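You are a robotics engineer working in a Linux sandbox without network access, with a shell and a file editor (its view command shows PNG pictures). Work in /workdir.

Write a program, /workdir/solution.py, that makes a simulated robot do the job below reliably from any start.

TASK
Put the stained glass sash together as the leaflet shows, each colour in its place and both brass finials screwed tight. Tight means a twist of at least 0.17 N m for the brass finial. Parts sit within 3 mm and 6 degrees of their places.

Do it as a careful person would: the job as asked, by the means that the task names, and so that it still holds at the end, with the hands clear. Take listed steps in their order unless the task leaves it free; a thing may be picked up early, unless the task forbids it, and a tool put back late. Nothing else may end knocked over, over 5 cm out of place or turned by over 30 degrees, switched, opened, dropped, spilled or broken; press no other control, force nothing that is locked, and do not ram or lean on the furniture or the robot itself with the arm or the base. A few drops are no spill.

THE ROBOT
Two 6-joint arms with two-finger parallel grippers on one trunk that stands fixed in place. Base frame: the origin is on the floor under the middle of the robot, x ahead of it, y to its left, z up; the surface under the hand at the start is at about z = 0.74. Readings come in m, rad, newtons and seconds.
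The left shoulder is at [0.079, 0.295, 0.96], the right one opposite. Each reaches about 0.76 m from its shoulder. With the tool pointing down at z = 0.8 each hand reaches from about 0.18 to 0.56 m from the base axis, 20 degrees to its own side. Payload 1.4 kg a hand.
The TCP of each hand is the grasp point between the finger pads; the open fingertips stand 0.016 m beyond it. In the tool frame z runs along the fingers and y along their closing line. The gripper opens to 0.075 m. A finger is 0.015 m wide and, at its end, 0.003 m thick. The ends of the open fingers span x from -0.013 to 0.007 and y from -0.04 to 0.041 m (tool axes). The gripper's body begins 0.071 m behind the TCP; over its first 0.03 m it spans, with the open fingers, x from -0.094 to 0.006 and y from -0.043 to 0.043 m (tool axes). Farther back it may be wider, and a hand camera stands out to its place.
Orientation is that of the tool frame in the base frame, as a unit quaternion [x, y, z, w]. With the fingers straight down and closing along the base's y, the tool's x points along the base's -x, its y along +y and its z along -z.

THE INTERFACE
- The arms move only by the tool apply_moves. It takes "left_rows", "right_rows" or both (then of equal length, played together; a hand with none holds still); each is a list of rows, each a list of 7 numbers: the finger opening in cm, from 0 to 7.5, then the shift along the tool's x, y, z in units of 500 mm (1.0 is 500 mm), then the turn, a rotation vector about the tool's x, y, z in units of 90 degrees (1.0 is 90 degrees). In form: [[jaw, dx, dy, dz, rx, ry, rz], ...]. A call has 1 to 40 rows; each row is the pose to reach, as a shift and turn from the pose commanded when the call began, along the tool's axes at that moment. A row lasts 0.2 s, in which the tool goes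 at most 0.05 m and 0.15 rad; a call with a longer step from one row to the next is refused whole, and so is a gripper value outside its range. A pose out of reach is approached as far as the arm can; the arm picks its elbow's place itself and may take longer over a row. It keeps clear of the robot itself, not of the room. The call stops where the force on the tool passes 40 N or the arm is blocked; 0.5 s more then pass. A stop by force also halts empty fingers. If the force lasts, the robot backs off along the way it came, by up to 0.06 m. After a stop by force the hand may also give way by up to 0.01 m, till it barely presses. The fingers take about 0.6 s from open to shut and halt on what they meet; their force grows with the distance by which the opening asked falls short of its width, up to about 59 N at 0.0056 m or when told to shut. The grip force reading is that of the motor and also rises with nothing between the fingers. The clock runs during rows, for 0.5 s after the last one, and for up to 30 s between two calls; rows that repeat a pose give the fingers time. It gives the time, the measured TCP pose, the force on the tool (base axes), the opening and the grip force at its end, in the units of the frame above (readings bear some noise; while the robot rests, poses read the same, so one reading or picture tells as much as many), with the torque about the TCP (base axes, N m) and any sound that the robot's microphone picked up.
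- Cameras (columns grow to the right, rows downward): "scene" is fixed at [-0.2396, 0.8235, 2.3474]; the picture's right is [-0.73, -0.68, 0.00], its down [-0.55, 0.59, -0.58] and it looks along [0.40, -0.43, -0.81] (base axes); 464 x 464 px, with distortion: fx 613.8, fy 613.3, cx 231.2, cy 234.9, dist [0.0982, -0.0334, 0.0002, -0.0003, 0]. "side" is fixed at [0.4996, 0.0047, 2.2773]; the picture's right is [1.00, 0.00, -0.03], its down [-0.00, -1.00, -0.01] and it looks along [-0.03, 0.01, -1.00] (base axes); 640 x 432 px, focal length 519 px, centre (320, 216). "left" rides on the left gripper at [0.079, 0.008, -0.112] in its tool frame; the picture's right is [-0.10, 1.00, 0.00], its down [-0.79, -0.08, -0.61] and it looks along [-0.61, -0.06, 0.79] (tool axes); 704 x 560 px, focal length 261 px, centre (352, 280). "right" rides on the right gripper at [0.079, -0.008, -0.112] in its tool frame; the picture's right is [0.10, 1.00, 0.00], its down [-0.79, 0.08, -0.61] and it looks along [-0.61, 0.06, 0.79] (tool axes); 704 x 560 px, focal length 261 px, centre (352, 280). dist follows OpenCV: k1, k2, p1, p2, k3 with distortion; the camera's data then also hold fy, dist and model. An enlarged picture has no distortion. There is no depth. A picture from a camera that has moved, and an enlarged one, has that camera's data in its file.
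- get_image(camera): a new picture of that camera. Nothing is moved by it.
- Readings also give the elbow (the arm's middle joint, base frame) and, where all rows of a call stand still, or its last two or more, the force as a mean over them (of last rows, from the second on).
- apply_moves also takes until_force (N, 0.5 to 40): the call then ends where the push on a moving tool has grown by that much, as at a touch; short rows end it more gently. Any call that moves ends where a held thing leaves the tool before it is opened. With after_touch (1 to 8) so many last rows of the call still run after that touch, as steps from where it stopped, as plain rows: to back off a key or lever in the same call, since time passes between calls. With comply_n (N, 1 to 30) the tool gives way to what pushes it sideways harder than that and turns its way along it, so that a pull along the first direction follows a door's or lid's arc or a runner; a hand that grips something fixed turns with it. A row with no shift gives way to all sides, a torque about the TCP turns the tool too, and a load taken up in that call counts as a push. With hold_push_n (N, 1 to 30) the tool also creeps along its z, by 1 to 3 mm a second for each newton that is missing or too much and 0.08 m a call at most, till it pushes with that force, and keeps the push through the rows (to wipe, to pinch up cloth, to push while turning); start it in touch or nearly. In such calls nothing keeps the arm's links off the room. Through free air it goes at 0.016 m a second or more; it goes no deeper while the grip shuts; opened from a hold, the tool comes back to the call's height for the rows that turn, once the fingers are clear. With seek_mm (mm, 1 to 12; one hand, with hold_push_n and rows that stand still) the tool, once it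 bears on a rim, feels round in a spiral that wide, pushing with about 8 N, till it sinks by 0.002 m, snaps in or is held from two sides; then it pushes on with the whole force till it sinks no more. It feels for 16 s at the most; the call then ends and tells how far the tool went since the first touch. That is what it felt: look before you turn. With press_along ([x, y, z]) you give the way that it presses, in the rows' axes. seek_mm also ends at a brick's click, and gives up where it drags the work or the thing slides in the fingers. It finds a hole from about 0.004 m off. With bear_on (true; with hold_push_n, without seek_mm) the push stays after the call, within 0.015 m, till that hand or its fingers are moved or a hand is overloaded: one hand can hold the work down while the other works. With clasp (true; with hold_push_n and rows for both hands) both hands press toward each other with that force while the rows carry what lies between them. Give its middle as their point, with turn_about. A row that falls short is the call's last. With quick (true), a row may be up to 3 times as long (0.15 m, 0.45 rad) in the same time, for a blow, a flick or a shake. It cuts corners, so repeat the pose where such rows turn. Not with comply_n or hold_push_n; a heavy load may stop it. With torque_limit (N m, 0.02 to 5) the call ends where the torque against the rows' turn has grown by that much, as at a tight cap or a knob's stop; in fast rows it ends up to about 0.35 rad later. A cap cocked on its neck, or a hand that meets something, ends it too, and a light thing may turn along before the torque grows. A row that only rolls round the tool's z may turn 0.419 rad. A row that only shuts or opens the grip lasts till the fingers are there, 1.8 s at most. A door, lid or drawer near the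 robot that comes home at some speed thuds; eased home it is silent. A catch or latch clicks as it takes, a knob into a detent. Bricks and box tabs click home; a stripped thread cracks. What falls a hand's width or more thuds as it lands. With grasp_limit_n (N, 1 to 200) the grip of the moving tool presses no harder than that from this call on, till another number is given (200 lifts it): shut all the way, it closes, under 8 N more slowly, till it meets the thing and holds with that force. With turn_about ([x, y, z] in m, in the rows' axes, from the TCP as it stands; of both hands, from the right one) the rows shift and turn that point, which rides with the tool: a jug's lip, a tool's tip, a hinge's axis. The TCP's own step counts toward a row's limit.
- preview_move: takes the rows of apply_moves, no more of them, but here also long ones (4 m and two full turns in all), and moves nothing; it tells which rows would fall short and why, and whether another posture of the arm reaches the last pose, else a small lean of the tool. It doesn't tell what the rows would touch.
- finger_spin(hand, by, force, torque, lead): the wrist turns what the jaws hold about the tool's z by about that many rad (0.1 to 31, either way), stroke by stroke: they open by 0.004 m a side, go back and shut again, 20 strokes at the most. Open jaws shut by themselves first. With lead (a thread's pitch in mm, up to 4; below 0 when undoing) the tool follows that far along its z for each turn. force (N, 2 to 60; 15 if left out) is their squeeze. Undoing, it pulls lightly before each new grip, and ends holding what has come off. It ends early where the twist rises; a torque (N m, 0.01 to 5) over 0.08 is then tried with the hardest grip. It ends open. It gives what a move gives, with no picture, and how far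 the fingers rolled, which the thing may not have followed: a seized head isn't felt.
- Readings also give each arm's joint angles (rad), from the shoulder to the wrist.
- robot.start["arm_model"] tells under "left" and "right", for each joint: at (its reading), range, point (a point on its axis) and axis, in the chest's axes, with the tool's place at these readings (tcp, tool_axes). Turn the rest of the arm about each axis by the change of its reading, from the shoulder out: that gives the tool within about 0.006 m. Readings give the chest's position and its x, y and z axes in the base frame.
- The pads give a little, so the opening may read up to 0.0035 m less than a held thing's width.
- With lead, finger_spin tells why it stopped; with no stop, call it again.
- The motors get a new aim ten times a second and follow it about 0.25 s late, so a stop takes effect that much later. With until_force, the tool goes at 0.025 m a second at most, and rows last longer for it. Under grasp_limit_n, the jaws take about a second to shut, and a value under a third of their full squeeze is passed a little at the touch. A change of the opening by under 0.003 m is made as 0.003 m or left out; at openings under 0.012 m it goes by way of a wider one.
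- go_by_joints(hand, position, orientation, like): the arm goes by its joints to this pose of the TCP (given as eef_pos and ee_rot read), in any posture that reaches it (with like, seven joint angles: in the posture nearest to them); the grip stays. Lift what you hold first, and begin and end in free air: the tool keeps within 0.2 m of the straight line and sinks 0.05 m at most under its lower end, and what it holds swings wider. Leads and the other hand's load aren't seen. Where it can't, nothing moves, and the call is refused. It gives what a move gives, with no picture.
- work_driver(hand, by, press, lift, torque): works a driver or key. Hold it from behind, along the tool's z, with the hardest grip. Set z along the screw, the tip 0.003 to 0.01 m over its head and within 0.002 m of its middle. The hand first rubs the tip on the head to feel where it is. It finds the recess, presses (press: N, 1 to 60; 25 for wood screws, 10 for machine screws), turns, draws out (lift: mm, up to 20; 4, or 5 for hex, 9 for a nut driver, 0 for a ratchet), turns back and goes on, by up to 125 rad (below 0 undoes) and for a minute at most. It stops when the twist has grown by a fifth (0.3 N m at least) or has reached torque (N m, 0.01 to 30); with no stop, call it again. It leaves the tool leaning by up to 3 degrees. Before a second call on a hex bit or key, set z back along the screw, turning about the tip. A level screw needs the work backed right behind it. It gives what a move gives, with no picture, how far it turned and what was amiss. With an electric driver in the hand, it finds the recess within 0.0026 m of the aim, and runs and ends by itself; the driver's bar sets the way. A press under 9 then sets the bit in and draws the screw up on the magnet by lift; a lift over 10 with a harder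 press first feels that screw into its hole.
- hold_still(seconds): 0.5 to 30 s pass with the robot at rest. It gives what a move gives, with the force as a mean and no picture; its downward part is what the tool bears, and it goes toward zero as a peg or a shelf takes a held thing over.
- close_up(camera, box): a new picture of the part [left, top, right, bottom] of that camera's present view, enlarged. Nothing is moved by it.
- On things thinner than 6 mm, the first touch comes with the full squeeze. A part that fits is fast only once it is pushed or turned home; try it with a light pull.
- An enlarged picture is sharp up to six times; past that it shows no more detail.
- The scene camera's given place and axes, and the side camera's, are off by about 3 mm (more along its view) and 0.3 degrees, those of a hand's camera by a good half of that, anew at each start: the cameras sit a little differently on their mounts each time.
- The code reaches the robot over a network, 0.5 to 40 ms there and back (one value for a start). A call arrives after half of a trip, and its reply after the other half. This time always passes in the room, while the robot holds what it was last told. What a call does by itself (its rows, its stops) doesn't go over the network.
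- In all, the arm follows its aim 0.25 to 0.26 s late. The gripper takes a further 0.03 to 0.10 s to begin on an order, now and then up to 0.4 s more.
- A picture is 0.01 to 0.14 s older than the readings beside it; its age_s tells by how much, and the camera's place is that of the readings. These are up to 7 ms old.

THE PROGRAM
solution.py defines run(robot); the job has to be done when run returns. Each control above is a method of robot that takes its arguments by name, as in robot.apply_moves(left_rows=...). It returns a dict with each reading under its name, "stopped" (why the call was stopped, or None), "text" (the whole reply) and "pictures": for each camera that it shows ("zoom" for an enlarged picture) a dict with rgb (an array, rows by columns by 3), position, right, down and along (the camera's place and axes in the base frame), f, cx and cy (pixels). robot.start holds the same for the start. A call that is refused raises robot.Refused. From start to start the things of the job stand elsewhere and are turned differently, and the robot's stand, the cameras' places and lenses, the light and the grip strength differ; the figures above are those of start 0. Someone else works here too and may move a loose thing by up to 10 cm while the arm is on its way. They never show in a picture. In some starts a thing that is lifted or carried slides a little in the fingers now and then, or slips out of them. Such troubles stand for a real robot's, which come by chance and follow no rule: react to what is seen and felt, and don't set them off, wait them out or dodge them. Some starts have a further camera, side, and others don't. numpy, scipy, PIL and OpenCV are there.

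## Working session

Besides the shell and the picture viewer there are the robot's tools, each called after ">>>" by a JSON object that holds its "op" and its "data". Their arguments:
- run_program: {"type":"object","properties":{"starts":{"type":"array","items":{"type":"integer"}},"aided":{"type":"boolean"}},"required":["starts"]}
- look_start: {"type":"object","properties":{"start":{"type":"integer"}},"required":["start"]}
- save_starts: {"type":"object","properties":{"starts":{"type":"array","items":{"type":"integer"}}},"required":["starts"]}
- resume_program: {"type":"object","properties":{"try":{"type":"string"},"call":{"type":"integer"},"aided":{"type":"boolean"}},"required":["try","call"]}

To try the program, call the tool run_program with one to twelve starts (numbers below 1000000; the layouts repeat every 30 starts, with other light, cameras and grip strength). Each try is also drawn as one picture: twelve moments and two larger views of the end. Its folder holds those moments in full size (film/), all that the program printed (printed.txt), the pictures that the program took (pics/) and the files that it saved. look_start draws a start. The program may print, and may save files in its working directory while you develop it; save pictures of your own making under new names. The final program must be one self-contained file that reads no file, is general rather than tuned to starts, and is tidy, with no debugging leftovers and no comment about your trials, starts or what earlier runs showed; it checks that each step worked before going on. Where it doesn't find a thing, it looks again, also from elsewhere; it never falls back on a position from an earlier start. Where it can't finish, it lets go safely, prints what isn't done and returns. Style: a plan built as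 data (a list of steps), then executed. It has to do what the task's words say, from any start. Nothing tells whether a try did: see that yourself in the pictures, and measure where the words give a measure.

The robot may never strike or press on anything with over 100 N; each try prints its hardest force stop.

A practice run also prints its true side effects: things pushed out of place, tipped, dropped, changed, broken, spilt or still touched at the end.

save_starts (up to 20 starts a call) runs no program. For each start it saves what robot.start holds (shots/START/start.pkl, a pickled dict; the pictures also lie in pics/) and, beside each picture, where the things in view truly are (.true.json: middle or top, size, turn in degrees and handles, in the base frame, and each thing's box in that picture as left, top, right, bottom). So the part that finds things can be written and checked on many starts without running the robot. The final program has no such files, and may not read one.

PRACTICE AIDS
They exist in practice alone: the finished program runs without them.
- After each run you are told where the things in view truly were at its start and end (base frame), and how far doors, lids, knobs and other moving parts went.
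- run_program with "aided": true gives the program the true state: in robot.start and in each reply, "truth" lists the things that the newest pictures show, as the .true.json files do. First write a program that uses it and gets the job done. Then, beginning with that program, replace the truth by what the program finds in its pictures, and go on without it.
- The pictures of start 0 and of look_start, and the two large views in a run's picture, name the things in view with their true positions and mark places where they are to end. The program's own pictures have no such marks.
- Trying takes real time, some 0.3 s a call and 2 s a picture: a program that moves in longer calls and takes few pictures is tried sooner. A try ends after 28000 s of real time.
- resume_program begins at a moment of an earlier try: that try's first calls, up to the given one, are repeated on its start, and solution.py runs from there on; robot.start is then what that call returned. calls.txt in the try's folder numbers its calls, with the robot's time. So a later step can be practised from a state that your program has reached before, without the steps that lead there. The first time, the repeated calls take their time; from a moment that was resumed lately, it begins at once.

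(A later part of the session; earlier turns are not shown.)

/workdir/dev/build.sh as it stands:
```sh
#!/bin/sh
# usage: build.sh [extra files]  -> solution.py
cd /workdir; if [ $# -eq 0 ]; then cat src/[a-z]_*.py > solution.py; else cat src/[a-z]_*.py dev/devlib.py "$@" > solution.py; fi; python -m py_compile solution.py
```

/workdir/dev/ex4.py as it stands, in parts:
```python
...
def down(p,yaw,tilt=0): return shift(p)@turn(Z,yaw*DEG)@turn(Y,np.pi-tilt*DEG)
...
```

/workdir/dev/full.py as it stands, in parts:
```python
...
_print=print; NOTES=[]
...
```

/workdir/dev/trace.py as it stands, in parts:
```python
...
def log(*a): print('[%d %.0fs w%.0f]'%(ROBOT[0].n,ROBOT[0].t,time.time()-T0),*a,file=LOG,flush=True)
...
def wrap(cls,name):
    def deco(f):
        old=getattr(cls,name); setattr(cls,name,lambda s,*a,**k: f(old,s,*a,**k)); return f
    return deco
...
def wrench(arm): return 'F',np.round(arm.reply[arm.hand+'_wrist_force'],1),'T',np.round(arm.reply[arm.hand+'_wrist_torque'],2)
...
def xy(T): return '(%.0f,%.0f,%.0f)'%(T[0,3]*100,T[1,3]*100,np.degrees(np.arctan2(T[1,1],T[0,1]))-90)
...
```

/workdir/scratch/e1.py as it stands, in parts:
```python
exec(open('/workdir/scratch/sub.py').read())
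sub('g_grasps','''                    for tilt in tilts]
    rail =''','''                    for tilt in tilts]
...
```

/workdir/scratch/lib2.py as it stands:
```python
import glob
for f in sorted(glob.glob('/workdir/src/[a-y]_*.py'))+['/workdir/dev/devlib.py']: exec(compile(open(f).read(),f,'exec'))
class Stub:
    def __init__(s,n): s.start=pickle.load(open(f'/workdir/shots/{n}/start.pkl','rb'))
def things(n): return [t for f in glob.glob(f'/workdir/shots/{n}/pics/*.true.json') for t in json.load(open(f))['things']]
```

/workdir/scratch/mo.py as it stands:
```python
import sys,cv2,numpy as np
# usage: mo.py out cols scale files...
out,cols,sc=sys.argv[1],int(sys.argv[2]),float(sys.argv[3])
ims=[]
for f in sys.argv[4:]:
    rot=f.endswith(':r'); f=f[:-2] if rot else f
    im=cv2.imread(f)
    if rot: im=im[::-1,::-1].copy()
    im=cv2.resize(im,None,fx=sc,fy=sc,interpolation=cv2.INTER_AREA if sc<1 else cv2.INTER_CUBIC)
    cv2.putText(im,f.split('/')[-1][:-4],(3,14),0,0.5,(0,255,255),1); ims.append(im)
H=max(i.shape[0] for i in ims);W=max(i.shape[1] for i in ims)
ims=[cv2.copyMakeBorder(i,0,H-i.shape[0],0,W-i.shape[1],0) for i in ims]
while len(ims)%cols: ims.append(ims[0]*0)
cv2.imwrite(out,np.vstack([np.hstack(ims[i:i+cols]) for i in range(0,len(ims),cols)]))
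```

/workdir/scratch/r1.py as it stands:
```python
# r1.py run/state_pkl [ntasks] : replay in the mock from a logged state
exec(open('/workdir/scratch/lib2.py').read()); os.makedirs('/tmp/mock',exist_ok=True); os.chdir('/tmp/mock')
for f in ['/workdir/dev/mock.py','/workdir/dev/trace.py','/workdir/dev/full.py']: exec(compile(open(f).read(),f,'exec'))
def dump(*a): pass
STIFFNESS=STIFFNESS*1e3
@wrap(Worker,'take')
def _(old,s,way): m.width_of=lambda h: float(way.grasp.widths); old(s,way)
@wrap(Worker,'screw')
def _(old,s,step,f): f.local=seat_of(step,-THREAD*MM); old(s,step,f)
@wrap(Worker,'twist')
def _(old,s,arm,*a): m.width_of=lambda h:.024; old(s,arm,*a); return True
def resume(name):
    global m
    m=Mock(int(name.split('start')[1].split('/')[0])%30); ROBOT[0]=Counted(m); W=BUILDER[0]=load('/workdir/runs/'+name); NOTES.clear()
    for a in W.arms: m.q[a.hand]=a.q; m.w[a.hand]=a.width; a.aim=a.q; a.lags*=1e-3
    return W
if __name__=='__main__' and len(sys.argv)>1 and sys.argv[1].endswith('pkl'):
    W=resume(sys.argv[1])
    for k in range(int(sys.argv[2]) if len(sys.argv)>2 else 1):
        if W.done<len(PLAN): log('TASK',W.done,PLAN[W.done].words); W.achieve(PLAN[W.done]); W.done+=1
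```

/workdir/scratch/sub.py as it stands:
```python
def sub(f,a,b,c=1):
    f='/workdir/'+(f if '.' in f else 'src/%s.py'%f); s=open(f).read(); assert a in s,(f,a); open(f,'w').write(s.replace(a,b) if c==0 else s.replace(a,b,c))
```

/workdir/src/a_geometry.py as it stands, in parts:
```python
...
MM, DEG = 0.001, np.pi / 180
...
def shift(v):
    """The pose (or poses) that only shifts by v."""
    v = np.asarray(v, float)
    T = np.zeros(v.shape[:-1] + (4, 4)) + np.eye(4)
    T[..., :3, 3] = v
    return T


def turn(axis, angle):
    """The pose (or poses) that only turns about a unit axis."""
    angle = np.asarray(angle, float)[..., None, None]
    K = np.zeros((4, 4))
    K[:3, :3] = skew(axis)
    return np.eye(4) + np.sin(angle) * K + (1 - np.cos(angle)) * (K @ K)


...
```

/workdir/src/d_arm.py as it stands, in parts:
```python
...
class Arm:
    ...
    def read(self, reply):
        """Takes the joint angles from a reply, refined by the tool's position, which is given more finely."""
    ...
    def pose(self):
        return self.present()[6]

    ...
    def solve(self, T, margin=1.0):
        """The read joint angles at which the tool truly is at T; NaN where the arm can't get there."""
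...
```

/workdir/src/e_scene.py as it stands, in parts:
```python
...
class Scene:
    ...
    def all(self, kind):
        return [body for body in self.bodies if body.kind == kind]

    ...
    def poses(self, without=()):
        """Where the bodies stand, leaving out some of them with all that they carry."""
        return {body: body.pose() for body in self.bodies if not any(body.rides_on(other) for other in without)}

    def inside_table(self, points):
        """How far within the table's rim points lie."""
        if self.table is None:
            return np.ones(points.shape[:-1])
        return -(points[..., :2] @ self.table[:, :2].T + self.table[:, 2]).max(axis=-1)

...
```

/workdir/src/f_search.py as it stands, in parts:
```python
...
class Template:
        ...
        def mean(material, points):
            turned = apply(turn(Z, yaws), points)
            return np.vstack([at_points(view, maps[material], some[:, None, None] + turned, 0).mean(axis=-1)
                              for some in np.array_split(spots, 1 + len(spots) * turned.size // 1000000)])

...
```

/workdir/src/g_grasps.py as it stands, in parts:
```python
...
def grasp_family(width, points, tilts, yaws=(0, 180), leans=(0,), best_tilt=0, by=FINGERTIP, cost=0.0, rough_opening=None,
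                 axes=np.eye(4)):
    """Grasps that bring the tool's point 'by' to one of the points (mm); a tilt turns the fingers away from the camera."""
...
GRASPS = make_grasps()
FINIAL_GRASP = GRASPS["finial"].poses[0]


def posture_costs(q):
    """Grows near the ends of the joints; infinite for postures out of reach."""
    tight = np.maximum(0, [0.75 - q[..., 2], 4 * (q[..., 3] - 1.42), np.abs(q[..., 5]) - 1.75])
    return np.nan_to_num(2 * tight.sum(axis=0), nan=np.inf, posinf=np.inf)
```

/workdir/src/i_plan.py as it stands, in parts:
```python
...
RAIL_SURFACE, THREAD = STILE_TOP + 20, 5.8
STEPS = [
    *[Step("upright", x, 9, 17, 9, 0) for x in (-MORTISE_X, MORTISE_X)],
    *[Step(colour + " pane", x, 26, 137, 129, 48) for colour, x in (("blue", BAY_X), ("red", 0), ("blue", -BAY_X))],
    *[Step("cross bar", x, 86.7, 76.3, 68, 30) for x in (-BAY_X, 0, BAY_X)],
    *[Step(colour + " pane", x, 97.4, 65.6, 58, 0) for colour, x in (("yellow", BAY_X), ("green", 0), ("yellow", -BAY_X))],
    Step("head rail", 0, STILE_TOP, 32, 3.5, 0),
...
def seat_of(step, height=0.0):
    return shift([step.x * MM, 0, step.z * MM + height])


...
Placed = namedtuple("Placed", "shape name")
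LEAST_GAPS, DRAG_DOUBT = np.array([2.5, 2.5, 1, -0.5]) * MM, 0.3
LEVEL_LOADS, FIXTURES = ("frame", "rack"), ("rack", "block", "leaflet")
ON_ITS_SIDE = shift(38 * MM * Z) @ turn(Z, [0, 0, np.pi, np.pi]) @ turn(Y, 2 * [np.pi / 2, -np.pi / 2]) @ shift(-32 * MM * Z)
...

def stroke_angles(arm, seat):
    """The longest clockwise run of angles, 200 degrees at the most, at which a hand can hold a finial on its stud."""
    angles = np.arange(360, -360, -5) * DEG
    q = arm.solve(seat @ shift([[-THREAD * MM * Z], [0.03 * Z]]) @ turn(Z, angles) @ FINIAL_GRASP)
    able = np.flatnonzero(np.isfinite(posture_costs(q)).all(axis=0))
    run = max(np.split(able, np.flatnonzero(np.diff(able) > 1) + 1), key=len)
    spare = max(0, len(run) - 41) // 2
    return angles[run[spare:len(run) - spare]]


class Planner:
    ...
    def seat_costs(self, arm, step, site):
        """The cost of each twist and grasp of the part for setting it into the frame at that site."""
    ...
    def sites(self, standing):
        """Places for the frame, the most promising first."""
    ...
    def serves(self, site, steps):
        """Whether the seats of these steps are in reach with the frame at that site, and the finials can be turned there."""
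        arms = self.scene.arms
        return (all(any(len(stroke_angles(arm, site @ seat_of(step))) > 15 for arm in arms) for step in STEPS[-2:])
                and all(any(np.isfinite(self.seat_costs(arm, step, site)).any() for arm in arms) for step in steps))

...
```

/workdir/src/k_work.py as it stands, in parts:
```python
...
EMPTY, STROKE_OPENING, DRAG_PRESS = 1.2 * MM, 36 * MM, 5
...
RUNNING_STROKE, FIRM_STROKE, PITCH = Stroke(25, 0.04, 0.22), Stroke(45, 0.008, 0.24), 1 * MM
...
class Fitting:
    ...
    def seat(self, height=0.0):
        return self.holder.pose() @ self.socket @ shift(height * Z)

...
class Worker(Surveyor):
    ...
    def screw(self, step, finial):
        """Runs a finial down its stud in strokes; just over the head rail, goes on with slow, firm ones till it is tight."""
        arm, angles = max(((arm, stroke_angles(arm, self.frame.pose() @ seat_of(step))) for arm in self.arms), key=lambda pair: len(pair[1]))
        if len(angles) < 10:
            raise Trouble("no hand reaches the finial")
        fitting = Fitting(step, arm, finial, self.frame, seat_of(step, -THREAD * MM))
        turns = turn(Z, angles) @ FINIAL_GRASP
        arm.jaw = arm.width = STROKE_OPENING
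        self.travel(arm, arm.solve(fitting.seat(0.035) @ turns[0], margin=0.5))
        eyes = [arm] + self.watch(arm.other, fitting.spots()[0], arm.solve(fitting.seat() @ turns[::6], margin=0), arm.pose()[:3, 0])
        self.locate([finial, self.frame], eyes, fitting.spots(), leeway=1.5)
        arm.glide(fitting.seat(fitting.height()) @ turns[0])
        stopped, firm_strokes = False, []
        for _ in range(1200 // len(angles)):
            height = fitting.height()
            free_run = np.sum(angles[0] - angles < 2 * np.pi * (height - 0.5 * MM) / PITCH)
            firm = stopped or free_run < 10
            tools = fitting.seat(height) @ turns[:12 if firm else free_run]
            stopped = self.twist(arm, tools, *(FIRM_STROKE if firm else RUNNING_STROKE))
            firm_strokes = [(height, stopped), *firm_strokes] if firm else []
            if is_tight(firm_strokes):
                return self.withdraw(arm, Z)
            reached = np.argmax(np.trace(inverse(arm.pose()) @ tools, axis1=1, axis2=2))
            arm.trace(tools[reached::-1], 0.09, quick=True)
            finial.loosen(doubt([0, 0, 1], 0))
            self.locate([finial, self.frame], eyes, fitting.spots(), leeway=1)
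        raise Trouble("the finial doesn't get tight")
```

View /workdir/scratch/a.png

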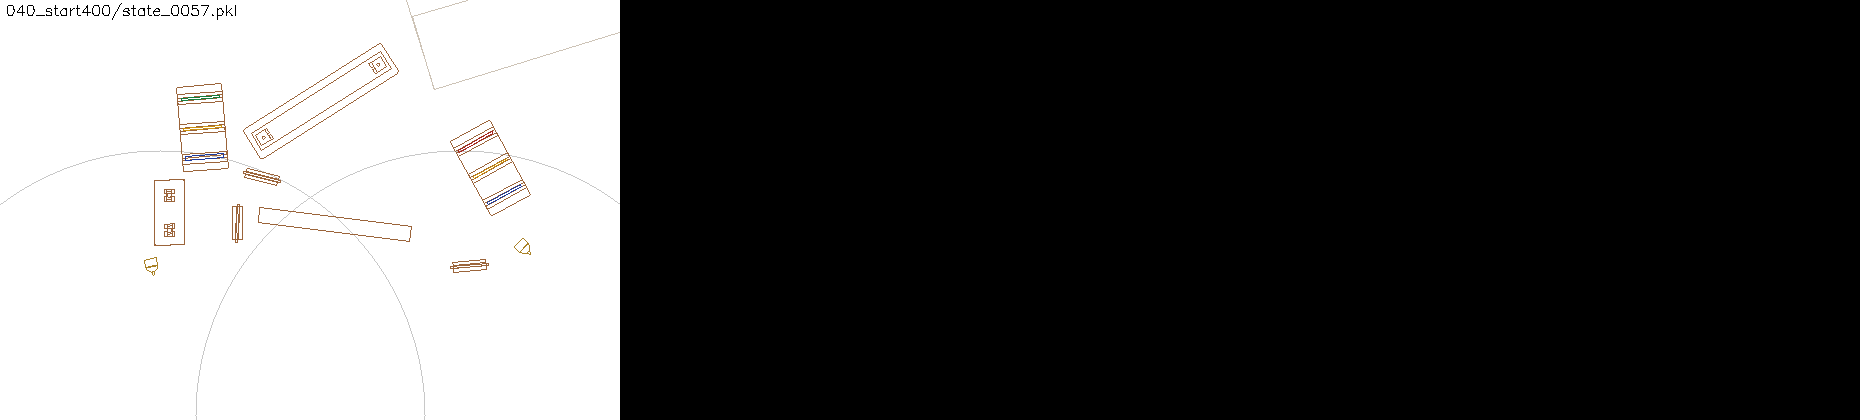

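```bash
cd /workdir && export OMP_NUM_THREADS=1 && cat > scratch/u9.py <<'EOF'
import sys; sys.argv=sys.argv[:1]
exec(open('/workdir/scratch/r1.py').read())
W=resume('040_start400/state_0057.pkl'); P=W.planner; now=W.scene.poses()
e=W.scene.table; _print('table near edge at y=0:',[round(x,3) for x in np.arange(.1,1.2,.005) if W.scene.inside_table(np.array([[x,0,0.]]))[0]>0][::1000], len(e))
S=list(P.sites(now)); _print(len(S),'sites')
errors=shift([[0, 0, 0], [0.005, 0.005, 0], [0.005, -0.005, 0]])
for s in S[:40:3]:
    _print(xy(s),[max(len(stroke_angles(a,s@seat_of(st))) for a in W.arms) for st in STEPS[-2:]],''.join('.' if any(np.isfinite(P.seat_costs(a,st,s)).any() for a in W.arms) else 'X' for st in STEPS),all(P.serves(T,STEPS) for T in errors@s))
for a in W.arms: _print(a,W.scene.filter.mean[a.places].round(3))
EOF
python scratch/u9.py 2>&1 | tail -24 | cut -c1-300; python scratch/mo.py scratch/a.png 4 0.6 runs/040_start400/pics/003_left.png runs/040_start400/pics/0{19,40,47}_*t.png 2>&1 | tail -2; ls runs/040_start400/pics/*t.png
```

```text
table near edge at y=0: [np.float64(0.3)] 10
91 sites
(36,-4,90) [41, 6] .............. False
(36,2,90) [42, 15] .............. False
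(39,-0,90) [42, 5] .............. False
(39,-4,-260) [41, 5] .............. False
(43,-8,90) [41, 0] .............. False
(40,-10,90) [41, 0] .............. False
(39,1,-260) [18, 11] .............. False
(42,-0,90) [19, 0] .............. False
(39,-4,80) [41, 0] .............. False
(42,-3,90) [42, 0] .............. False
(42,-6,80) [42, 0] .............. False
(39,4,80) [41, 3] .............. False
(44,-9,-260) [13, 0] .............. False
(42,-1,-260) [12, 1] .............. False
left hand [-0.01 -0.01 -0.01 -0.09 -0.04 -0.01  0.   -0.   -0.   -0.    0.    0.    0.    0.    0.    0.    0.    0.    0.   -0.   -0.   -0.    0.    0.   -0.    0.    0.    0.   -0.    0.  ]
right hand [ 0.    0.01  0.    0.04 -0.    0.    0.    0.    0.    0.   -0.    0.   -0.    0.    0.    0.   -0.    0.   -0.    0.   -0.    0.   -0.    0.   -0.   -0.    0.    0.   -0.    0.  ]
cv2.error: OpenCV(4.12.0) /io/opencv/modules/imgproc/src/resize.cpp:4208: error: (-215:Assertion failed) !ssize.empty() in function 'resize'

runs/040_start400/pics/000_left.png
runs/040_start400/pics/000_right.png
runs/040_start400/pics/003_left.png
runs/040_start400/pics/023_right.png
runs/040_start400/pics/048_left.png
runs/040_start400/pics/057_right.png
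runs/040_start400/pics/061_left.png
runs/040_start400/pics/064_right.png
runs/040_start400/pics/066_left.png
runs/040_start400/pics/070_right.png
```

```bash
cd /workdir && export OMP_NUM_THREADS=1 && cat > scratch/u10.py <<'EOF'
import sys; sys.argv=sys.argv[:1]
exec(open('/workdir/scratch/r1.py').read())
rows=[]
for d in sorted(glob.glob('/workdir/runs/040_start*')+glob.glob('/workdir/runs/035_start*')):
    f=sorted(glob.glob(d+'/state_*.pkl')); 
    try: Ws=[resume(x[len('/workdir/runs/'):]) for x in (f[1],f[-1])]
    except Exception as e: continue
    edge=[x for x in np.arange(.1,1.2,.005) if Ws[0].scene.inside_table(np.array([[x,0,0.]]))[0]>0][0]
    _print(d[-12:],'edge %.2f'%edge,[[round(float(W.scene.filter.mean[a.places][3]),3) for W in Ws] for a in (Ws[0].arms)],xy(Ws[1].frame.pose()))
W=resume('040_start400/state_0057.pkl'); P=W.planner; now=W.scene.poses(); S=list(P.sites(now))
def run_len(arm,seat,g):
    q=arm.solve(seat@shift([[-THREAD*MM*Z],[0.03*Z]])@turn(Z,np.arange(360,-360,-5)*DEG)@g); able=np.flatnonzero(np.isfinite(posture_costs(q)).all(axis=0))
    return len(max(np.split(able,np.flatnonzero(np.diff(able)>1)+1),key=len))
for s in S[:24:3]: _print(xy(s),[run_len(W.arms[0],s@seat_of(STEPS[-1]),grasp_family(24,[[0,0,5.5]],[t]).poses[0]) for t in (0,4,8,12,16)])
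EOF
python scratch/u10.py 2>&1 | tail -34 | cut -c1-200; sed -n '/^JOINT/,+12p;/def solve/,/^    def [a-r]/p' src/d_arm.py | head -50; grep -n "^LIMITS\|^RANGES\|LIMIT" src/*.py | head -5
```

```text
035_start300 edge 0.25 [[-0.031, -0.036], [-0.011, -0.012]] (35,-5,90)
035_start302 edge 0.23 [[0.014, 0.009], [0.041, 0.042]] (34,2,70)
035_start305 edge 0.26 [[-0.027, -0.018], [0.008, 0.004]] (33,0,89)
035_start307 edge 0.22 [[0.033, 0.045], [0.037, 0.036]] (35,0,-250)
035_start309 edge 0.22 [[-0.08, -0.081], [-0.021, -0.027]] (33,-1,89)
035_start311 edge 0.26 [[0.053, 0.054], [-0.003, -0.011]] (38,-0,-270)
035_start314 edge 0.22 [[-0.007, -0.008], [-0.012, -0.014]] (34,0,89)
035_start315 edge 0.26 [[0.045, 0.04], [-0.028, -0.03]] (38,-5,89)
035_start318 edge 0.23 [[-0.028, -0.028], [0.011, 0.01]] (38,4,90)
035_start322 edge 0.23 [[0.051, 0.061], [-0.024, -0.006]] (37,-2,-270)
035_start325 edge 0.27 [[0.008, 0.008], [-0.057, -0.063]] (33,-1,89)
035_start329 edge 0.22 [[0.036, 0.03], [0.008, 0.013]] (38,0,90)
040_start400 edge 0.30 [[-0.09, -0.09], [0.038, 0.038]] (69,-2,-238)
040_start402 edge 0.23 [[0.029, 0.033], [-0.029, -0.037]] (34,7,-269)
040_start407 edge 0.23 [[0.039, 0.05], [0.049, 0.047]] (33,0,79)
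040_start411 edge 0.23 [[-0.03, -0.028], [0.065, 0.052]] (37,0,89)
040_start414 edge 0.23 [[0.03, 0.032], [-0.048, -0.054]] (36,-2,88)
040_start417 edge 0.26 [[-0.008, -0.015], [0.018, 0.025]] (33,0,89)
040_start418 edge 0.26 [[0.051, 0.044], [-0.039, -0.045]] (34,4,90)
040_start421 edge 0.22 [[-0.017, -0.018], [0.009, 0.019]] (35,3,-269)
040_start423 edge 0.18 [[0.036, 0.032], [-0.024, -0.026]] (38,1,90)
040_start424 edge 0.23 [[-0.022, -0.024], [0.067, 0.065]] (37,6,-262)
040_start426 edge 0.27 [[0.053, 0.058], [0.006, 0.016]] (36,0,-270)
040_start495 edge 0.26 [[0.048, 0.04], [-0.032, -0.027]] (37,-7,89)
(36,-4,90) [6, 13, 35, 34, 34]
(36,2,90) [15, 48, 44, 40, 38]
(39,-0,90) [5, 0, 31, 33, 33]
(39,-4,-260) [5, 0, 32, 34, 34]
(43,-8,90) [0, 0, 0, 0, 16]
(40,-10,90) [0, 0, 0, 0, 21]
(39,1,-260) [11, 48, 41, 38, 37]
(42,-0,90) [0, 0, 0, 25, 29]
JOINT_MARGIN = np.array([0.05, 0.05, 0.25, 0.03, 0.3, 0.05])
STIFFNESS = np.array([80, 80, 80, 40, 12, 12])
OPEN = 0.075


class Stopped(Trouble):
    """A move ended before its time."""


def strides(hand, path):
    """The length of each step of a path of joint angles, with a turn of 3 rad counting as a metre."""
    tools = chain(hand, path)[:, 6]
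    steps = inverse(tools[:-1]) @ tools[1:]
    def solve(self, T, margin=1.0):
        """The read joint angles at which the tool truly is at T; NaN where the arm can't get there."""
        (offset, _, _, whole, tool), wanted = self.errors(), T.reshape(-1, 4, 4)
        q, aims, rest = np.full((len(wanted), 6), np.nan), wanted, np.arange(len(wanted))
        for _ in range(5):
            guess = joints_for(self.hand, inverse(as_pose(whole)) @ aims @ inverse(as_pose(tool))) - offset
            near = np.all((guess > JOINT_LOW - 0.03) & (guess < JOINT_HIGH + 0.03), axis=1)
            rest, guess, reached = rest[near], guess[near], self.links(guess[near])[:, 6]
            done = np.linalg.norm((reached - wanted[rest]) * [0.1, 0.1, 0.1, 1], axis=(1, 2)) < 0.3 * MM
            q[rest[done]] = guess[done]
            rest, aims = rest[~done], (wanted[rest] @ inverse(reached) @ aims[near])[~done]
            if not len(rest):
                break
        inside = np.all((q > JOINT_LOW + margin * JOINT_MARGIN) & (q < JOINT_HIGH - margin * JOINT_MARGIN), axis=1)
        return np.where(inside[:, None], q, np.nan).reshape(T.shape[:-2] + (6,))

    def balls(self, q=None, which=COARSE):
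```

```bash
cd /workdir && export OMP_NUM_THREADS=1 && cp -r src bak_src_040 && cat > /tmp/e.py <<'EOF'
exec(open('/workdir/scratch/sub.py').read())
sub('g_grasps','''FINIAL_GRASP = GRASPS["finial"].poses[0]
''','''SCREWING_GRASPS = grasp_family(24, [[0, 0, 5.5]], (0, 8, 16), [0]).poses
''')
sub('i_plan','''def stroke_angles(arm, seat):
    """The longest clockwise run of angles, 200 degrees at the most, at which a hand can hold a finial on its stud."""
    angles = np.arange(360, -360, -5) * DEG
    q = arm.solve(seat @ shift([[-THREAD * MM * Z], [0.03 * Z]]) @ turn(Z, angles) @ FINIAL_GRASP)
    able = np.flatnonzero(np.isfinite(posture_costs(q)).all(axis=0))
    run = max(np.split(able, np.flatnonzero(np.diff(able) > 1) + 1), key=len)
    spare = max(0, len(run) - 41) // 2
    return angles[run[spare:len(run) - spare]]
''','''def stroke_for(seat, arms):
    """A hand for a finial on its stud, and a clockwise run of poses, over 200 degrees at the most, in which it can hold it.
    The fingers slant only where the wrist can't point them straight down."""
    strokes = []
    for grasp in SCREWING_GRASPS:
        turns = turn(Z, np.arange(2 * np.pi, -2 * np.pi, -STROKE_STEP)) @ grasp
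        for arm in arms:
            q = arm.solve(seat @ shift([[-THREAD * MM * Z], [0.03 * Z]]) @ turns)
            able = np.flatnonzero(np.isfinite(posture_costs(q)).all(axis=0))
            run = max(np.split(able, np.flatnonzero(np.diff(able) > 1) + 1), key=len)
            spare = max(0, len(run) - 41) // 2
            strokes.append((arm, turns[run[spare:len(run) - spare]]))
        arm, turns = max(strokes, key=lambda stroke: len(stroke[1]))
        if len(turns) > 20:
            break
    return arm, turns
''')
sub('i_plan','''LEAST_GAPS, DRAG_DOUBT = np.array([2.5, 2.5, 1, -0.5]) * MM, 0.3
''','''LEAST_GAPS, DRAG_DOUBT, STROKE_STEP = np.array([2.5, 2.5, 1, -0.5]) * MM, 0.3, 5 * DEG
''')
sub('i_plan','''all(any(len(stroke_angles(arm, site @ seat_of(step))) > 15 for arm in arms) for step in STEPS[-2:])''','''all(len(stroke_for(site @ seat_of(step), arms)[1]) > 15 for step in STEPS[-2:])''')
sub('k_work','''        arm, angles = max(((arm, stroke_angles(arm, self.frame.pose() @ seat_of(step))) for arm in self.arms), key=lambda pair: len(pair[1]))
        if len(angles) < 10:
''','''        arm, turns = stroke_for(self.frame.pose() @ seat_of(step), self.arms)
        if len(turns) < 10:
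''')
sub('k_work','''        turns = turn(Z, angles) @ FINIAL_GRASP
''','')
sub('k_work','1200 // len(angles)','1200 // len(turns)')
sub('k_work','np.sum(angles[0] - angles < 2 * np.pi * (height - 0.5 * MM) / PITCH)','np.sum(STROKE_STEP * np.arange(len(turns)) < 2 * np.pi * (height - 0.5 * MM) / PITCH)')
EOF
python /tmp/e.py; grep -n "FINIAL_GRASP\|stroke_angles" src/*.py dev/{trace,full,mock,devlib,drop}.py scratch/{st,r1}.py; sh dev/build.sh; python scratch/r1.py 040_start400/state_0057.pkl 18 2>&1 | grep -e TASK -e 'site' -e '###' -e twist -e Error| cut -c1-150 | tail -32
cat > dev/force_slant.py <<'EOF'
import os
SCREWING_GRASPS=SCREWING_GRASPS[1+int(os.getcwd()[-1])%2:]
@wrap(Worker,'twist')
def _(old,s,arm,tools,*a):
    r=old(s,arm,tools,*a); log('    slant %.0f n %d'%(np.degrees(np.arccos(-tools[0][2,2])),len(tools))); return r
@wrap(Arm,'grip')
def _(old,s,opening,*a,**k):
    if opening==STROKE_OPENING: log('    wrench',*wrench(s))
    return old(s,opening,*a,**k)
EOF
```

```text
[0 0s w0] TASK 1 bring the frame and the parts in reach
[0 0s w9] site (36,-4,90) bad 0.01 4s croL~ croR heaR finL~ racR fraL!
[13 0s w15] site (36,-4,90) bad 0.01 4s croR heaR finL~ racR fraL!
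[54 0s w22] site (36,-4,90) bad 0.01 3s racR fraL!
[82 0s w25] TASK 2 set in the upright at -43.7 mm
[109 0s w29] TASK 3 set in the upright at 43.7 mm
[136 0s w34] TASK 4 set in the blue pane at 87.4 mm
[167 0s w36] TASK 5 set in the red pane at 0 mm
[197 0s w37] TASK 6 set in the blue pane at -87.4 mm
[197 0s w39] site (36,-4,-270) bad 1.01 1s 
[197 0s w41] site (36,-4,90) bad 1.01 2s fraL
[197 0s w43] site (37,-0,90) bad 1.01 2s fraL
[197 0s w44] site (37,2,90) bad 0.0 1s bloL racL~ racL fraL
[225 0s w47] site (36,-4,-270) bad 1.01 1s 
[225 0s w48] site (37,2,90) bad 0.0 1s racL fraL
[280 0s w51] TASK 7 set in the cross bar at -87.4 mm
[309 0s w53] TASK 8 set in the cross bar at 0 mm
[339 0s w57] TASK 9 set in the cross bar at 87.4 mm
[368 0s w60] TASK 10 set in the yellow pane at 87.4 mm
[398 0s w61] TASK 11 set in the green pane at 0 mm
[427 0s w62] TASK 12 set in the yellow pane at -87.4 mm
[456 0s w64] TASK 13 set in the head rail at 0 mm
[494 0s w65] TASK 14 put on the finial at -136 mm
[519 0s w67] TASK 15 tighten the finial at -136 mm
[529 0s w68]   twist 45 False h 1.5 off [-1.2 -1.6  1.  54.7]
[537 0s w68]   twist 45 False h 1.5 off [-1.2 -1.7  1.  54.6]
[538 0s w68] TASK 16 put on the finial at 136 mm
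[565 0s w69] TASK 17 tighten the finial at 136 mm
[575 0s w70]   twist 45 False h 1.6 off [-0.4  0.6  1.1 54.4]
[583 0s w70]   twist 45 False h 1.6 off [-2.3  0.2  1.4 54. ]
[584 0s w70] TASK 18 put the racks back and clear the hands
```

```bash
cd /workdir && sh dev/build.sh dev/trace.py dev/full.py dev/force_slant.py
```

```text
(no output)
```

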